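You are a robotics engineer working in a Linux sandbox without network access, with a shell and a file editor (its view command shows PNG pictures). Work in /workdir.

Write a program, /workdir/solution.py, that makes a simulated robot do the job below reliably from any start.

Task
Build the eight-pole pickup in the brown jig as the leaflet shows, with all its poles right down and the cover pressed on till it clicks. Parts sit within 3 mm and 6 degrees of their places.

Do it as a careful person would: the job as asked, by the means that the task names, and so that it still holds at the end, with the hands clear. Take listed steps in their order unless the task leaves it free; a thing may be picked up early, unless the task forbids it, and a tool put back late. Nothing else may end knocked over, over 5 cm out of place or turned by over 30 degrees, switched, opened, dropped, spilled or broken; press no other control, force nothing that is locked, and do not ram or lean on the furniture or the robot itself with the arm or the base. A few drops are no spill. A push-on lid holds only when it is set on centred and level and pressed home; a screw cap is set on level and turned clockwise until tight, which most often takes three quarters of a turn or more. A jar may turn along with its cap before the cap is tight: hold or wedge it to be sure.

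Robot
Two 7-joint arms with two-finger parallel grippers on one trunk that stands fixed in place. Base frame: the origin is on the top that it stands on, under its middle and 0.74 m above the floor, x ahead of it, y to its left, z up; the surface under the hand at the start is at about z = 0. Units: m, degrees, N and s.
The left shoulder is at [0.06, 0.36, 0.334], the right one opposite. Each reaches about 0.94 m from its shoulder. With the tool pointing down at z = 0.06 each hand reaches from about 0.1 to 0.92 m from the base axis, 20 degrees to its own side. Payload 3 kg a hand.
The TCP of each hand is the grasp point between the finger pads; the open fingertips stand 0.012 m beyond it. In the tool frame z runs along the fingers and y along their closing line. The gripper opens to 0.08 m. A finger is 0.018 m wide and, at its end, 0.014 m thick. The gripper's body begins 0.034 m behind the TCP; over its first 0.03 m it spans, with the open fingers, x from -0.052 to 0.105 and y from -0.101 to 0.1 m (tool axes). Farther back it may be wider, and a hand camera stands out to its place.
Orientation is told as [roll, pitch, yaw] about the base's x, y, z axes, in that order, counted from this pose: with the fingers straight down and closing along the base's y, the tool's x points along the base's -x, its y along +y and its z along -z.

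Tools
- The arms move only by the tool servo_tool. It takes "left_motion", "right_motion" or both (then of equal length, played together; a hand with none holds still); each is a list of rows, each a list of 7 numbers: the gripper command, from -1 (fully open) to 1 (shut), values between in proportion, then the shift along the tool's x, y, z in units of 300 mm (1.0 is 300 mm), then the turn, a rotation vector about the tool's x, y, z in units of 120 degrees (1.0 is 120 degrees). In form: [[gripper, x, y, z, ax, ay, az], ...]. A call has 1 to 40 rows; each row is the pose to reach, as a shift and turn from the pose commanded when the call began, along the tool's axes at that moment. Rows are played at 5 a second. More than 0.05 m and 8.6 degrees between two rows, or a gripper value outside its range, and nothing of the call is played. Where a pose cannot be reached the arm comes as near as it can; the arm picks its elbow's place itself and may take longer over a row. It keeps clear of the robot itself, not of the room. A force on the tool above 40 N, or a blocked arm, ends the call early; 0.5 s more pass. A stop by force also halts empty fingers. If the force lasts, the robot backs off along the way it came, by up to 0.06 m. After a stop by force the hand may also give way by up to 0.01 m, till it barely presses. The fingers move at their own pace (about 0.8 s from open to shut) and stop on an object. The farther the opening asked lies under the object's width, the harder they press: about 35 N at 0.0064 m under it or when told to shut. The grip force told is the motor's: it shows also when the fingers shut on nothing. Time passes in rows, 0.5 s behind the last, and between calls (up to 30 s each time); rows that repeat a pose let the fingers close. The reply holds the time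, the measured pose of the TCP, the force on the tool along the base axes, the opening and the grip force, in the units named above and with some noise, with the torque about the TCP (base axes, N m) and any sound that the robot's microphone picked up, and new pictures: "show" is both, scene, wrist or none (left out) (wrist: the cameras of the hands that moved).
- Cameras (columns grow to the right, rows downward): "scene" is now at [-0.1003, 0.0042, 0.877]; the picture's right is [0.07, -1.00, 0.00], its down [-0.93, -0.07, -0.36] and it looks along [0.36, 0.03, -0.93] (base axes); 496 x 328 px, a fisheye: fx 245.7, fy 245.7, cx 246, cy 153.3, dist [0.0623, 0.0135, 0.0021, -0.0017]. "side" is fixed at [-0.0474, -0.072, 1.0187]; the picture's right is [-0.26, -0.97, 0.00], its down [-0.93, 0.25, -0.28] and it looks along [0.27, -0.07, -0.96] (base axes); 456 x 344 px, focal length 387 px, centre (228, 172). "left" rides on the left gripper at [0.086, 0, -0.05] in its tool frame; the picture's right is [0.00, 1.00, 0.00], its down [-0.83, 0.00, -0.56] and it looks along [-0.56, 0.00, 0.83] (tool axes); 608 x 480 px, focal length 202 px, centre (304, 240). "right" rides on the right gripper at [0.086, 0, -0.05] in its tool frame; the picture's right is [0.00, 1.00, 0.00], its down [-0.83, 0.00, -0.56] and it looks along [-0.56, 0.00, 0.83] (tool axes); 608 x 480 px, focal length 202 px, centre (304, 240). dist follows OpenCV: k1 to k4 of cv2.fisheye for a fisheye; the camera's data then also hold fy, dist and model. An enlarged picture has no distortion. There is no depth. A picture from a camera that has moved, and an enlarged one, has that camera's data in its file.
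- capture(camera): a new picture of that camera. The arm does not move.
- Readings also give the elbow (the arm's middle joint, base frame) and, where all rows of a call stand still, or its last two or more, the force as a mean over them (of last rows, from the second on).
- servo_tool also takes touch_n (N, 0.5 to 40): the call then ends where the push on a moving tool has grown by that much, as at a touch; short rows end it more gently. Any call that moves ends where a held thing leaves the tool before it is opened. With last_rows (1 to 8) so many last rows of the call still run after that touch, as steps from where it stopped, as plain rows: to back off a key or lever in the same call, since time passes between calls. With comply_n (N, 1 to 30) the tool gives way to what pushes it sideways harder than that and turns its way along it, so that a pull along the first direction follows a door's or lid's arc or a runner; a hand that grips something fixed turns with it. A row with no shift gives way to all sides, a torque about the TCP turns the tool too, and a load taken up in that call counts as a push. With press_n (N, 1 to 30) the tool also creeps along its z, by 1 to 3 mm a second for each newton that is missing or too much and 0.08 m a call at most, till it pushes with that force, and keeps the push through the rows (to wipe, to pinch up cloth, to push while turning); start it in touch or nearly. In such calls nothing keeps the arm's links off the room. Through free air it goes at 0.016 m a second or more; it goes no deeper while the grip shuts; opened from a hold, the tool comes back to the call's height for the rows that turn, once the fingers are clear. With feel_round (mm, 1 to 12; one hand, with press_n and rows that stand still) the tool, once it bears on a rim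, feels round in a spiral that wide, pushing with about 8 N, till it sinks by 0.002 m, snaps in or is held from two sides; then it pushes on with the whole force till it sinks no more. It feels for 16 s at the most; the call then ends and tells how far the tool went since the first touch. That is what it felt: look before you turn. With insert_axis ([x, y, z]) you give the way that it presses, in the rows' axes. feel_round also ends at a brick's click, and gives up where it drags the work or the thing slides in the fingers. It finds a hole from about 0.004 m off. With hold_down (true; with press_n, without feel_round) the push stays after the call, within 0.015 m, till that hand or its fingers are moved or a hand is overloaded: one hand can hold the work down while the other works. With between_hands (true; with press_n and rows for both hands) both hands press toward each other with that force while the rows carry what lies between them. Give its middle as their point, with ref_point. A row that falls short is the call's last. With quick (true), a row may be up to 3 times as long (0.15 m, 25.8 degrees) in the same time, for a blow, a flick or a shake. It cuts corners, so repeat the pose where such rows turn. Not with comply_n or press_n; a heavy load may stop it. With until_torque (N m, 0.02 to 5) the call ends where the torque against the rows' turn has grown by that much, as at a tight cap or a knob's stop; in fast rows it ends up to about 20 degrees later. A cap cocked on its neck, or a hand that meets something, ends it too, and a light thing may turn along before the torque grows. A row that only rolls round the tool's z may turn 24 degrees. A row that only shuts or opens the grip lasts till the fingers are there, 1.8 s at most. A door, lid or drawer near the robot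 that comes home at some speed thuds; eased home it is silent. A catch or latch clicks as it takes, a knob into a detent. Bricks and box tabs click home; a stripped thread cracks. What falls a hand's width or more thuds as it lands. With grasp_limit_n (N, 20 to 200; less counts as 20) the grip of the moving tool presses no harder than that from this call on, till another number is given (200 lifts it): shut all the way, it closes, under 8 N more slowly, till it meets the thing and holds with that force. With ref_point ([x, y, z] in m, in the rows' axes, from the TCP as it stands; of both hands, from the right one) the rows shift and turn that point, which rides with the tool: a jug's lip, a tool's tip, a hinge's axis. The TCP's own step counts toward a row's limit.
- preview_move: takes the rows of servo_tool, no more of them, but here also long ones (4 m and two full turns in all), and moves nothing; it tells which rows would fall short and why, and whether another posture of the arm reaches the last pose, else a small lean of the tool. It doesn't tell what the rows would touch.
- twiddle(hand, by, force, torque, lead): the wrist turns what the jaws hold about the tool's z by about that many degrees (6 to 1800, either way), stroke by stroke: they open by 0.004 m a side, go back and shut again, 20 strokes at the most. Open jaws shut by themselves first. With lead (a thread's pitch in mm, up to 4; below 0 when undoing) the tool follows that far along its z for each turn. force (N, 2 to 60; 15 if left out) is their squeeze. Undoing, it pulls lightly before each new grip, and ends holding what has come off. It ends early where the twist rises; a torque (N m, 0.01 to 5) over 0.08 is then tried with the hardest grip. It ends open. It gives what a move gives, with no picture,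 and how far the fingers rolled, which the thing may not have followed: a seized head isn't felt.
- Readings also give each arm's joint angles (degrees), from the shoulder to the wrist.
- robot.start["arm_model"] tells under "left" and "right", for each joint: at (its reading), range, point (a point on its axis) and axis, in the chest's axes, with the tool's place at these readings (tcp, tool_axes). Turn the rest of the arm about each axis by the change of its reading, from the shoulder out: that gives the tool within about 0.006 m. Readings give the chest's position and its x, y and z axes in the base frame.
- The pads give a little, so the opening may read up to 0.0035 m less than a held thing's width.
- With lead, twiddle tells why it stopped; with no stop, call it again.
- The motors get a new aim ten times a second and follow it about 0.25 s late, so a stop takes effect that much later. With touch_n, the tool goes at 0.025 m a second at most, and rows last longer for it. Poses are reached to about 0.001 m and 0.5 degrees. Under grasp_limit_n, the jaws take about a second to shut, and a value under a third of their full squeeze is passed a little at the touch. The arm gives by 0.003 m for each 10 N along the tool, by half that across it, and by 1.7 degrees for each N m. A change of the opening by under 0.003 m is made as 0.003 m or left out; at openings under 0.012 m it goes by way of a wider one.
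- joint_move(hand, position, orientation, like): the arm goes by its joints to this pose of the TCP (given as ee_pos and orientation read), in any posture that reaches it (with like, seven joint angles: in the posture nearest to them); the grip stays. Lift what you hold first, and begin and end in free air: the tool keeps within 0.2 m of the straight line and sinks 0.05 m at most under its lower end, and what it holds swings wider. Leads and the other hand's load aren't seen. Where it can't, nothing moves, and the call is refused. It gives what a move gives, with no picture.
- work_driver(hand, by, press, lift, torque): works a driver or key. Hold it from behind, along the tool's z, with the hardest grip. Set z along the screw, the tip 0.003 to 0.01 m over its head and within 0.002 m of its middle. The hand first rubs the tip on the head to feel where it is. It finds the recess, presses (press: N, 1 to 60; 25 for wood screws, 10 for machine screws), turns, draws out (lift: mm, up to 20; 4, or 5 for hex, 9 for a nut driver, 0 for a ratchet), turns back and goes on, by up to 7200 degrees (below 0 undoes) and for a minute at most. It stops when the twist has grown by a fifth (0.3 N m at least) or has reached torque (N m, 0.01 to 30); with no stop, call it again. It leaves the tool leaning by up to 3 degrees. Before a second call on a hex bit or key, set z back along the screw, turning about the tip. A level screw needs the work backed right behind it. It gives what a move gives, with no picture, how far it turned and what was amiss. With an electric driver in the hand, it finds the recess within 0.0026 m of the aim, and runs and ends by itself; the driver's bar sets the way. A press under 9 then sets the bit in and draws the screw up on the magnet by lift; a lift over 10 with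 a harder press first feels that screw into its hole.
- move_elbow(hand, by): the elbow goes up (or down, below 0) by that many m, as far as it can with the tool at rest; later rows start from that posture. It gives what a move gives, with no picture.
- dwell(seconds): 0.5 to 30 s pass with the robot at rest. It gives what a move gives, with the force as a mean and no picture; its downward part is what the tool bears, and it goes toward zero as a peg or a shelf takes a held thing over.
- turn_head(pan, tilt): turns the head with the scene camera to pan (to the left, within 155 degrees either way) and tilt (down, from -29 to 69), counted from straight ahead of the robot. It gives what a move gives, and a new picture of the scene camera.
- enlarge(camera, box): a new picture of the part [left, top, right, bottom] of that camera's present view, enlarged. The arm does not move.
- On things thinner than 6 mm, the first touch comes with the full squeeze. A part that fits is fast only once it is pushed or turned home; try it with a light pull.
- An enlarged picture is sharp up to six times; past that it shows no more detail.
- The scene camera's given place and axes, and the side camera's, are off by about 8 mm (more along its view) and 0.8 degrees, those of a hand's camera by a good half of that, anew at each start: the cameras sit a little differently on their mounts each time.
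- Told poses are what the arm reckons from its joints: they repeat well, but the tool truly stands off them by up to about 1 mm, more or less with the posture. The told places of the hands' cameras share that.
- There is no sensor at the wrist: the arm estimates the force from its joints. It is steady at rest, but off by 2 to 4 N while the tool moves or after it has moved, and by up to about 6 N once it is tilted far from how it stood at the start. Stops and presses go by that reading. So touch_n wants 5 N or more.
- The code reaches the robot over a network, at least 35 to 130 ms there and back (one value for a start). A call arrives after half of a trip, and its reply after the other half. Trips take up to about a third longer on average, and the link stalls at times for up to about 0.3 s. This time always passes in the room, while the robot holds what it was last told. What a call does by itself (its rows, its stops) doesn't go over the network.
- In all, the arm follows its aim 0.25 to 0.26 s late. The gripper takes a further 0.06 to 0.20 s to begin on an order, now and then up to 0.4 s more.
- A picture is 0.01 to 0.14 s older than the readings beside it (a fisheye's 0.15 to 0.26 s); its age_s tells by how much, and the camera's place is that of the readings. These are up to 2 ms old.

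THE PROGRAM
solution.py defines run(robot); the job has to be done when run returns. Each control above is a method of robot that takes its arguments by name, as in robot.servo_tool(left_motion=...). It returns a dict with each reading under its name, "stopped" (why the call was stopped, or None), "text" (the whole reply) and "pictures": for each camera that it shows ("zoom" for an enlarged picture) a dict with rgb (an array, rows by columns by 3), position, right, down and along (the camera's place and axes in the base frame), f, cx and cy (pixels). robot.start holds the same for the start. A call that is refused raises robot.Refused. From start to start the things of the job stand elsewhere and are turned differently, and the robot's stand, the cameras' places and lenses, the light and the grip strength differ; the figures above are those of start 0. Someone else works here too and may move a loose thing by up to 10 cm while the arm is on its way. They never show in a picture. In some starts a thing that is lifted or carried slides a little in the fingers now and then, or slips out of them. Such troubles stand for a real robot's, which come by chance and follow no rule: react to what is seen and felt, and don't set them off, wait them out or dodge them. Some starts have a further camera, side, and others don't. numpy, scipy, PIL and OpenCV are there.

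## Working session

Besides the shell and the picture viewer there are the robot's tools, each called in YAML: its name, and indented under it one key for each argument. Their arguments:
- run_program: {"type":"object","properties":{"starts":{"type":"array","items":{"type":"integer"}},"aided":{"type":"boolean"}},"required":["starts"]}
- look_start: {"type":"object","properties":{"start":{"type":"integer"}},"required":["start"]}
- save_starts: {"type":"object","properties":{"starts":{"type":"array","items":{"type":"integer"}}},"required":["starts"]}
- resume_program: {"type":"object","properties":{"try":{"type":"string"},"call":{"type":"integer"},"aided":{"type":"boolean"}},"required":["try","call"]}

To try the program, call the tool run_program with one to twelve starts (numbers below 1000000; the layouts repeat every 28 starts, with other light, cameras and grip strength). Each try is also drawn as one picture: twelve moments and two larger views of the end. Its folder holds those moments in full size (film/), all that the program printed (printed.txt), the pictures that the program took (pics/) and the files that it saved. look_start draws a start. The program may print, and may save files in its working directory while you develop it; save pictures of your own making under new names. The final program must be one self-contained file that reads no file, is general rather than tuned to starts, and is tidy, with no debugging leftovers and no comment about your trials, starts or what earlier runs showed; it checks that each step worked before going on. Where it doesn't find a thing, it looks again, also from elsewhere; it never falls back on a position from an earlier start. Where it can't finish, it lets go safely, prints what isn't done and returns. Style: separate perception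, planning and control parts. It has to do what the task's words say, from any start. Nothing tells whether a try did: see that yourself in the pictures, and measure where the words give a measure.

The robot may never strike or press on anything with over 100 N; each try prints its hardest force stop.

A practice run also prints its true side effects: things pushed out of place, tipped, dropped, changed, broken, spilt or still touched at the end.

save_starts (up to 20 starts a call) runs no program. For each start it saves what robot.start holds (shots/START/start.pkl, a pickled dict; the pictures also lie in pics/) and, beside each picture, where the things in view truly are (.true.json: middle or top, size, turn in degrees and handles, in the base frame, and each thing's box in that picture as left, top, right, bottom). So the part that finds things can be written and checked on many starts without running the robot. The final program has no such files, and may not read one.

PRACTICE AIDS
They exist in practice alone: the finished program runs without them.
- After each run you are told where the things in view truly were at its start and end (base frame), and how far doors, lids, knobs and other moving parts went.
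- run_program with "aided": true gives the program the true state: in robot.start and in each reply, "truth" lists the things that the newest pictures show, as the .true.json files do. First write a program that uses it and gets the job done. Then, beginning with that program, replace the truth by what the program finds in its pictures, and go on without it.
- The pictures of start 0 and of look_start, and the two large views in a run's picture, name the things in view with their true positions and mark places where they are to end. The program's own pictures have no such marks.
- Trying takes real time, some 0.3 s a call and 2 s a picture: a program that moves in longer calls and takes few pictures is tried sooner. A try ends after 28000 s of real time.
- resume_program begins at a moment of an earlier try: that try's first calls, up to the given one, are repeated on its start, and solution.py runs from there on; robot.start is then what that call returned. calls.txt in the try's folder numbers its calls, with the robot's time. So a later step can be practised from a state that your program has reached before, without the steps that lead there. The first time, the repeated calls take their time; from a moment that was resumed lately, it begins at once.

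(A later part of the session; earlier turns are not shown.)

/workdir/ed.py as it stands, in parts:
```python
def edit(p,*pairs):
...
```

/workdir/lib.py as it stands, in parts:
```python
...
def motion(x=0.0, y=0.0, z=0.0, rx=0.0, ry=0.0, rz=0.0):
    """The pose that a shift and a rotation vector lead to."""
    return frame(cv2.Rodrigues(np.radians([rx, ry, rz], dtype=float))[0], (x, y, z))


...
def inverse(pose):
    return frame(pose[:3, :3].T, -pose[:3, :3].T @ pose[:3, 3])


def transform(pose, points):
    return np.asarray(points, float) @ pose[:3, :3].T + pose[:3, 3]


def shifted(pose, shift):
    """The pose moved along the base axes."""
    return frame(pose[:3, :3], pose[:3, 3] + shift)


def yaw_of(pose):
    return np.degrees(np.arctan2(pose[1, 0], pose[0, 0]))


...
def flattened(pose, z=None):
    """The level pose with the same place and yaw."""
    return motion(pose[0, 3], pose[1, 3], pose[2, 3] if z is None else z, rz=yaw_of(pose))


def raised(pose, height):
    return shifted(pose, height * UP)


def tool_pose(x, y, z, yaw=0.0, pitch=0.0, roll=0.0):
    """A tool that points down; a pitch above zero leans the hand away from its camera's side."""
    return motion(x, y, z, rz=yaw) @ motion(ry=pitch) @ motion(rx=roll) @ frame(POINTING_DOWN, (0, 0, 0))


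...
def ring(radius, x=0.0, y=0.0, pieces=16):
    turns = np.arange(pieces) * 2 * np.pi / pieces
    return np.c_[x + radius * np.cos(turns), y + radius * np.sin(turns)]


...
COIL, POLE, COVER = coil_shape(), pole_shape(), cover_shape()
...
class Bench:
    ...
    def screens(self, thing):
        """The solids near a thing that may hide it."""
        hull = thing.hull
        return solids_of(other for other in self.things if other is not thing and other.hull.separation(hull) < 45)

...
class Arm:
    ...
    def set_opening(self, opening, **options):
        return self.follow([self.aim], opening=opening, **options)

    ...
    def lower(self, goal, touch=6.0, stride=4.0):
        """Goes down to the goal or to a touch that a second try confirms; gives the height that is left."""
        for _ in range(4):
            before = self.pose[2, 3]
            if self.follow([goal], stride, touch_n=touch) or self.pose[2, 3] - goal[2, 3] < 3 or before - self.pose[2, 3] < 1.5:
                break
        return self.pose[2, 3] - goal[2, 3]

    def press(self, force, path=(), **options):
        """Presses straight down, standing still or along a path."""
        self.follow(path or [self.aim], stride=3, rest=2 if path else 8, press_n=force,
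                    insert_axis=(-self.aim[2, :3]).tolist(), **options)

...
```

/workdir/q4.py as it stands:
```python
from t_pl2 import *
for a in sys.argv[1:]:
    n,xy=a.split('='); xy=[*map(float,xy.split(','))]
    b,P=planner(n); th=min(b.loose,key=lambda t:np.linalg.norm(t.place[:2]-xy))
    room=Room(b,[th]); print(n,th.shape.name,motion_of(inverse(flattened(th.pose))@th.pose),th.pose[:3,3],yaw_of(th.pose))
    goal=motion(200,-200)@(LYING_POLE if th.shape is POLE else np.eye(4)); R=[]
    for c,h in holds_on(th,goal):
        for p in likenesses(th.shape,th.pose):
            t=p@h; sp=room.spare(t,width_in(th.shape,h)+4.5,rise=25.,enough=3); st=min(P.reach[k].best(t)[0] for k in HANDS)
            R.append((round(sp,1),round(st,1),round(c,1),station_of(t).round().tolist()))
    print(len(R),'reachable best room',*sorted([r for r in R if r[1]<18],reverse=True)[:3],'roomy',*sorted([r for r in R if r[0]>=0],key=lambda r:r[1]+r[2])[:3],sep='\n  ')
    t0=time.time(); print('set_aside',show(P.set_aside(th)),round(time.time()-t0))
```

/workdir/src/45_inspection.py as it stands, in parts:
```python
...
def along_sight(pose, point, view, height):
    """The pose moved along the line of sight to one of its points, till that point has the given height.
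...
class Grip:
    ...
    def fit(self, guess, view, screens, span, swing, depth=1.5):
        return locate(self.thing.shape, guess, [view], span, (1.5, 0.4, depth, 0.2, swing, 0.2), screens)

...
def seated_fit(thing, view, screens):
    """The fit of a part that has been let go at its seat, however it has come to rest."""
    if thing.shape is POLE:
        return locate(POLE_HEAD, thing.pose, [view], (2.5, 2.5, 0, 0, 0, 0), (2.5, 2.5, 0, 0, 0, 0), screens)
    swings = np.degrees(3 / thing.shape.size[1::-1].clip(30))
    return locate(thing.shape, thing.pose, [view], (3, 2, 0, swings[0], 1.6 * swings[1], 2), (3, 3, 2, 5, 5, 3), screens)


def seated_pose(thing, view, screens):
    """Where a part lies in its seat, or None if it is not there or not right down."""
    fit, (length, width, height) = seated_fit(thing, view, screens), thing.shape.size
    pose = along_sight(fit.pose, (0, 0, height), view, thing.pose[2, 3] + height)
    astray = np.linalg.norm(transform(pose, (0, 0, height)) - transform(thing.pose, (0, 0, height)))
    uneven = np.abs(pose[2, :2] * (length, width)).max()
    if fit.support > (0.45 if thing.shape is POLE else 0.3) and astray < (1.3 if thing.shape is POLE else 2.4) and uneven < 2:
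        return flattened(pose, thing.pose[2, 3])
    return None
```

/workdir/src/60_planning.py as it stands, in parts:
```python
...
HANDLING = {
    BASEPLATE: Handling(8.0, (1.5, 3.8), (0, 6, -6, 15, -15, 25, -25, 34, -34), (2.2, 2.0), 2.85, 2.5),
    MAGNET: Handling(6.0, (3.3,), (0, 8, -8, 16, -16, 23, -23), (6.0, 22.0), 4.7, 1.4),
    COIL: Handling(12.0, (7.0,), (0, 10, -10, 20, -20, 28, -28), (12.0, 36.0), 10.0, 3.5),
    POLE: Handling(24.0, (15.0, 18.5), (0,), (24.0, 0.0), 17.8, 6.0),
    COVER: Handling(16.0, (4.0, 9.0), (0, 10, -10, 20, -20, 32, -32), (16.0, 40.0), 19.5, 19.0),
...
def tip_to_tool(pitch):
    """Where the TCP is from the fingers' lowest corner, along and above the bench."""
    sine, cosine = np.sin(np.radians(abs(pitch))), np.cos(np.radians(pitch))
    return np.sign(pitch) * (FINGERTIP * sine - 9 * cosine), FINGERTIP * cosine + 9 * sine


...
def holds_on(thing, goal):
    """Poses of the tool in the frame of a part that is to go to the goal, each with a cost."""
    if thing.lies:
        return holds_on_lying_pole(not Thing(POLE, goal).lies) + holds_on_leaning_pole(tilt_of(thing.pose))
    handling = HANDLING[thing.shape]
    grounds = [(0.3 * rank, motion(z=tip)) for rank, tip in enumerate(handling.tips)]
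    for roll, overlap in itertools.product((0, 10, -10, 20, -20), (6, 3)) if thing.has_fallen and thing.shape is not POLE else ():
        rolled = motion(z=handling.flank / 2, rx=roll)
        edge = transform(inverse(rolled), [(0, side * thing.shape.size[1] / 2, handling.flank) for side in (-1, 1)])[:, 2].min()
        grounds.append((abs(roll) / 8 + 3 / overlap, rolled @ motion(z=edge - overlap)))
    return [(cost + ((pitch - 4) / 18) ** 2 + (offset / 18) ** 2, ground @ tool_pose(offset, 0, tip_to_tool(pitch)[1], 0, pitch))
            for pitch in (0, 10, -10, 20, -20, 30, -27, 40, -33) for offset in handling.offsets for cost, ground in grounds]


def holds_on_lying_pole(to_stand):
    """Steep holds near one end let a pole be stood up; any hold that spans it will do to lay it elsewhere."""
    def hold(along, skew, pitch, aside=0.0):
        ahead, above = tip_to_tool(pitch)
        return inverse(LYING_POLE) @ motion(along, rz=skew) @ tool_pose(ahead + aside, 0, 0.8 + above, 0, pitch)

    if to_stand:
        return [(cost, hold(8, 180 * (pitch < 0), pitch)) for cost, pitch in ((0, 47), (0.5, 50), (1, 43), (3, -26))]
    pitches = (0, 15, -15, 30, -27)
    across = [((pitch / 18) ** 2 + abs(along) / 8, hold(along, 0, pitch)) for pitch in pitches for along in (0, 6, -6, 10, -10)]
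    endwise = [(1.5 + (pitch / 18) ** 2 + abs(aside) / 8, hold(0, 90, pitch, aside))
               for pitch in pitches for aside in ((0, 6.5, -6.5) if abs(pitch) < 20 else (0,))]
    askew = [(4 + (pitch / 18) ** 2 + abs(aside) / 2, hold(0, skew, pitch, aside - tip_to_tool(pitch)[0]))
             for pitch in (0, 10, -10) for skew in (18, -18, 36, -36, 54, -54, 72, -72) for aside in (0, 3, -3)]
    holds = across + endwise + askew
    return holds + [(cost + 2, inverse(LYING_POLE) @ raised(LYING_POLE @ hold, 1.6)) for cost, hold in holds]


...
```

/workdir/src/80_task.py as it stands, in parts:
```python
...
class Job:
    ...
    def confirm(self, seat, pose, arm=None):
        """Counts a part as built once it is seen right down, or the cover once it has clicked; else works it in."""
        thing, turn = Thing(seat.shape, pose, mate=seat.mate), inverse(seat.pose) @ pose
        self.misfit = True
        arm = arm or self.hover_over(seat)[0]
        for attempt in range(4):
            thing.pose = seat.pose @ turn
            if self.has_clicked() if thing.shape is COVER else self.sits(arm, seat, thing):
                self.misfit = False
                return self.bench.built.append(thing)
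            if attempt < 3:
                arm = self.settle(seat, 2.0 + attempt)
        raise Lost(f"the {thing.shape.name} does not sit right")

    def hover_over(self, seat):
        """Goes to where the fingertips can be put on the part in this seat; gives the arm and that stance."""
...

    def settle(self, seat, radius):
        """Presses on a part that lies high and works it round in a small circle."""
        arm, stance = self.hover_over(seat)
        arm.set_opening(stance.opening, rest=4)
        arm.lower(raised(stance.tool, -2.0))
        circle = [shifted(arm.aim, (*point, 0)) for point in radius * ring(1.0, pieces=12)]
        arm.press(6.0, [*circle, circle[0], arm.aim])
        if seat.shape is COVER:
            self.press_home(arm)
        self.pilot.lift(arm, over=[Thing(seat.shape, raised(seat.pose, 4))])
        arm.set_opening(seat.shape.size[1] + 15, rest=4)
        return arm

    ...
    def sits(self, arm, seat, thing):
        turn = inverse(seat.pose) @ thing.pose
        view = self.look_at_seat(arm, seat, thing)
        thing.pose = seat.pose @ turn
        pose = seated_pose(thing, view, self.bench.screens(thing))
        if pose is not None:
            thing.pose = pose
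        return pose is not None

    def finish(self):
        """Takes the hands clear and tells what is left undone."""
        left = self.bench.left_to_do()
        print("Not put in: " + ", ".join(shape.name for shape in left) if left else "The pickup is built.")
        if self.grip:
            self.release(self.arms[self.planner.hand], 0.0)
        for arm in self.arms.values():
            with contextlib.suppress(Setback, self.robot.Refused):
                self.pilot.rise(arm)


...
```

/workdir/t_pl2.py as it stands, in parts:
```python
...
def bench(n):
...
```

```bash
cd /workdir && cat > e1.py <<'E'
from ed import edit
edit('60_planning.py',
('    handling = HANDLING[thing.shape]\n    grounds','def holds_on_lying_pole'),
'''    handling = HANDLING[thing.shape]
    grounds = [(0.3 * rank, motion(z=tip)) for rank, tip in enumerate(handling.tips)]
    if thing.has_fallen and thing.shape is not POLE:
        grounds += slanted_grounds(thing.shape.size[1], handling.flank)
    return [(cost + ((pitch - 4) / 18) ** 2 + (offset / 18) ** 2,
             ground @ tool_pose(offset, 0, tip_to_tool(pitch)[1], 0, pitch))
            for pitch in (0, 10, -10, 20, -20, 30, -27, 40, -33) for offset in handling.offsets for cost, ground in grounds]


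def slanted_grounds(width, flank):
    """Planes for the fingertips that are rolled against a flat part and reach just past its upper edges."""
    for roll, overlap in itertools.product((0, 6, -6, 12, -12, 20, -20), (6, 3, 1.8)):
        rolled = motion(z=flank / 2, rx=roll)
        edge = transform(inverse(rolled), [(0, side * width / 2, flank) for side in (-1, 1)])[:, 2].min()
        yield abs(roll) / 8 + (4 / overlap) ** 2, rolled @ motion(z=edge - overlap)


''')
edit('45_inspection.py',
('def seated_pose(',None),
'''def seated_pose(thing, view, screens):
    """Where a part lies at its seat, and whether it is right down there."""
    fit, (length, width, height) = seated_fit(thing, view, screens), thing.shape.size
    least_support, most_astray = (0.45, 1.3) if thing.shape is POLE else (0.3, 2.4)
    if fit.support <= least_support:
        return thing.pose, False
    pose = along_sight(fit.pose, (0, 0, height), view, thing.pose[2, 3] + height)
    astray = np.linalg.norm(transform(pose, (0, 0, height)) - transform(thing.pose, (0, 0, height)))
    uneven = np.abs(pose[2, :2] * (length, width)).max()
    askew = abs(yaw_of(inverse(thing.pose) @ pose))
    return flattened(pose, thing.pose[2, 3]), astray < most_astray and uneven < 2 and askew < 4
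''')
edit('80_task.py',
'arm = self.settle(seat, 2.0 + attempt)','arm = self.settle(seat, yaw_of(inverse(seat.pose @ turn) @ thing.pose), 2.0 + attempt)',
('    def settle(self, seat, radius):','        if seat.shape is COVER:\n            self.press_home'),
'''    def settle(self, seat, skew, radius):
        """Presses on a part that lies high, turns it straight and works it round in a small circle."""
        arm, stance = self.hover_over(seat)
        arm.set_opening(stance.opening, rest=4)
        arm.lower(raised(stance.tool, -2.0))
        straight = seat.pose @ motion(rz=-skew) @ inverse(seat.pose) @ arm.aim
        circle = [shifted(straight, (*point, 0)) for point in radius * ring(1.0, pieces=12)]
        arm.press(6.0, [straight, straight, *circle, circle[0], straight])
''',
('        pose = seated_pose(thing, view','    def finish'),
'''        thing.pose, right_down = seated_pose(thing, view, self.bench.screens(thing))
        return right_down

''')
E
PYTHONPATH=/workdir python3 e1.py; ./mk.sh dev.py; ./py q4.py 62a=263,-177 64a=325,-194 | grep set_aside; grep -h "seated_fit" runs/02[56]*/trace.txt | grep -v pole | sed 's/.*seated_fit//; s/[][]/ /g' | awk '{a=$12<0?-$12:$12; if(a>m[$1])m[$1]=a} END{for(k in m)print k,m[k]}'
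```

```text
set_aside L4 w47+7 p9r13>p10 2
set_aside NONE 1
magnet 0.69
coil 0.33
baseplate 0.51
```

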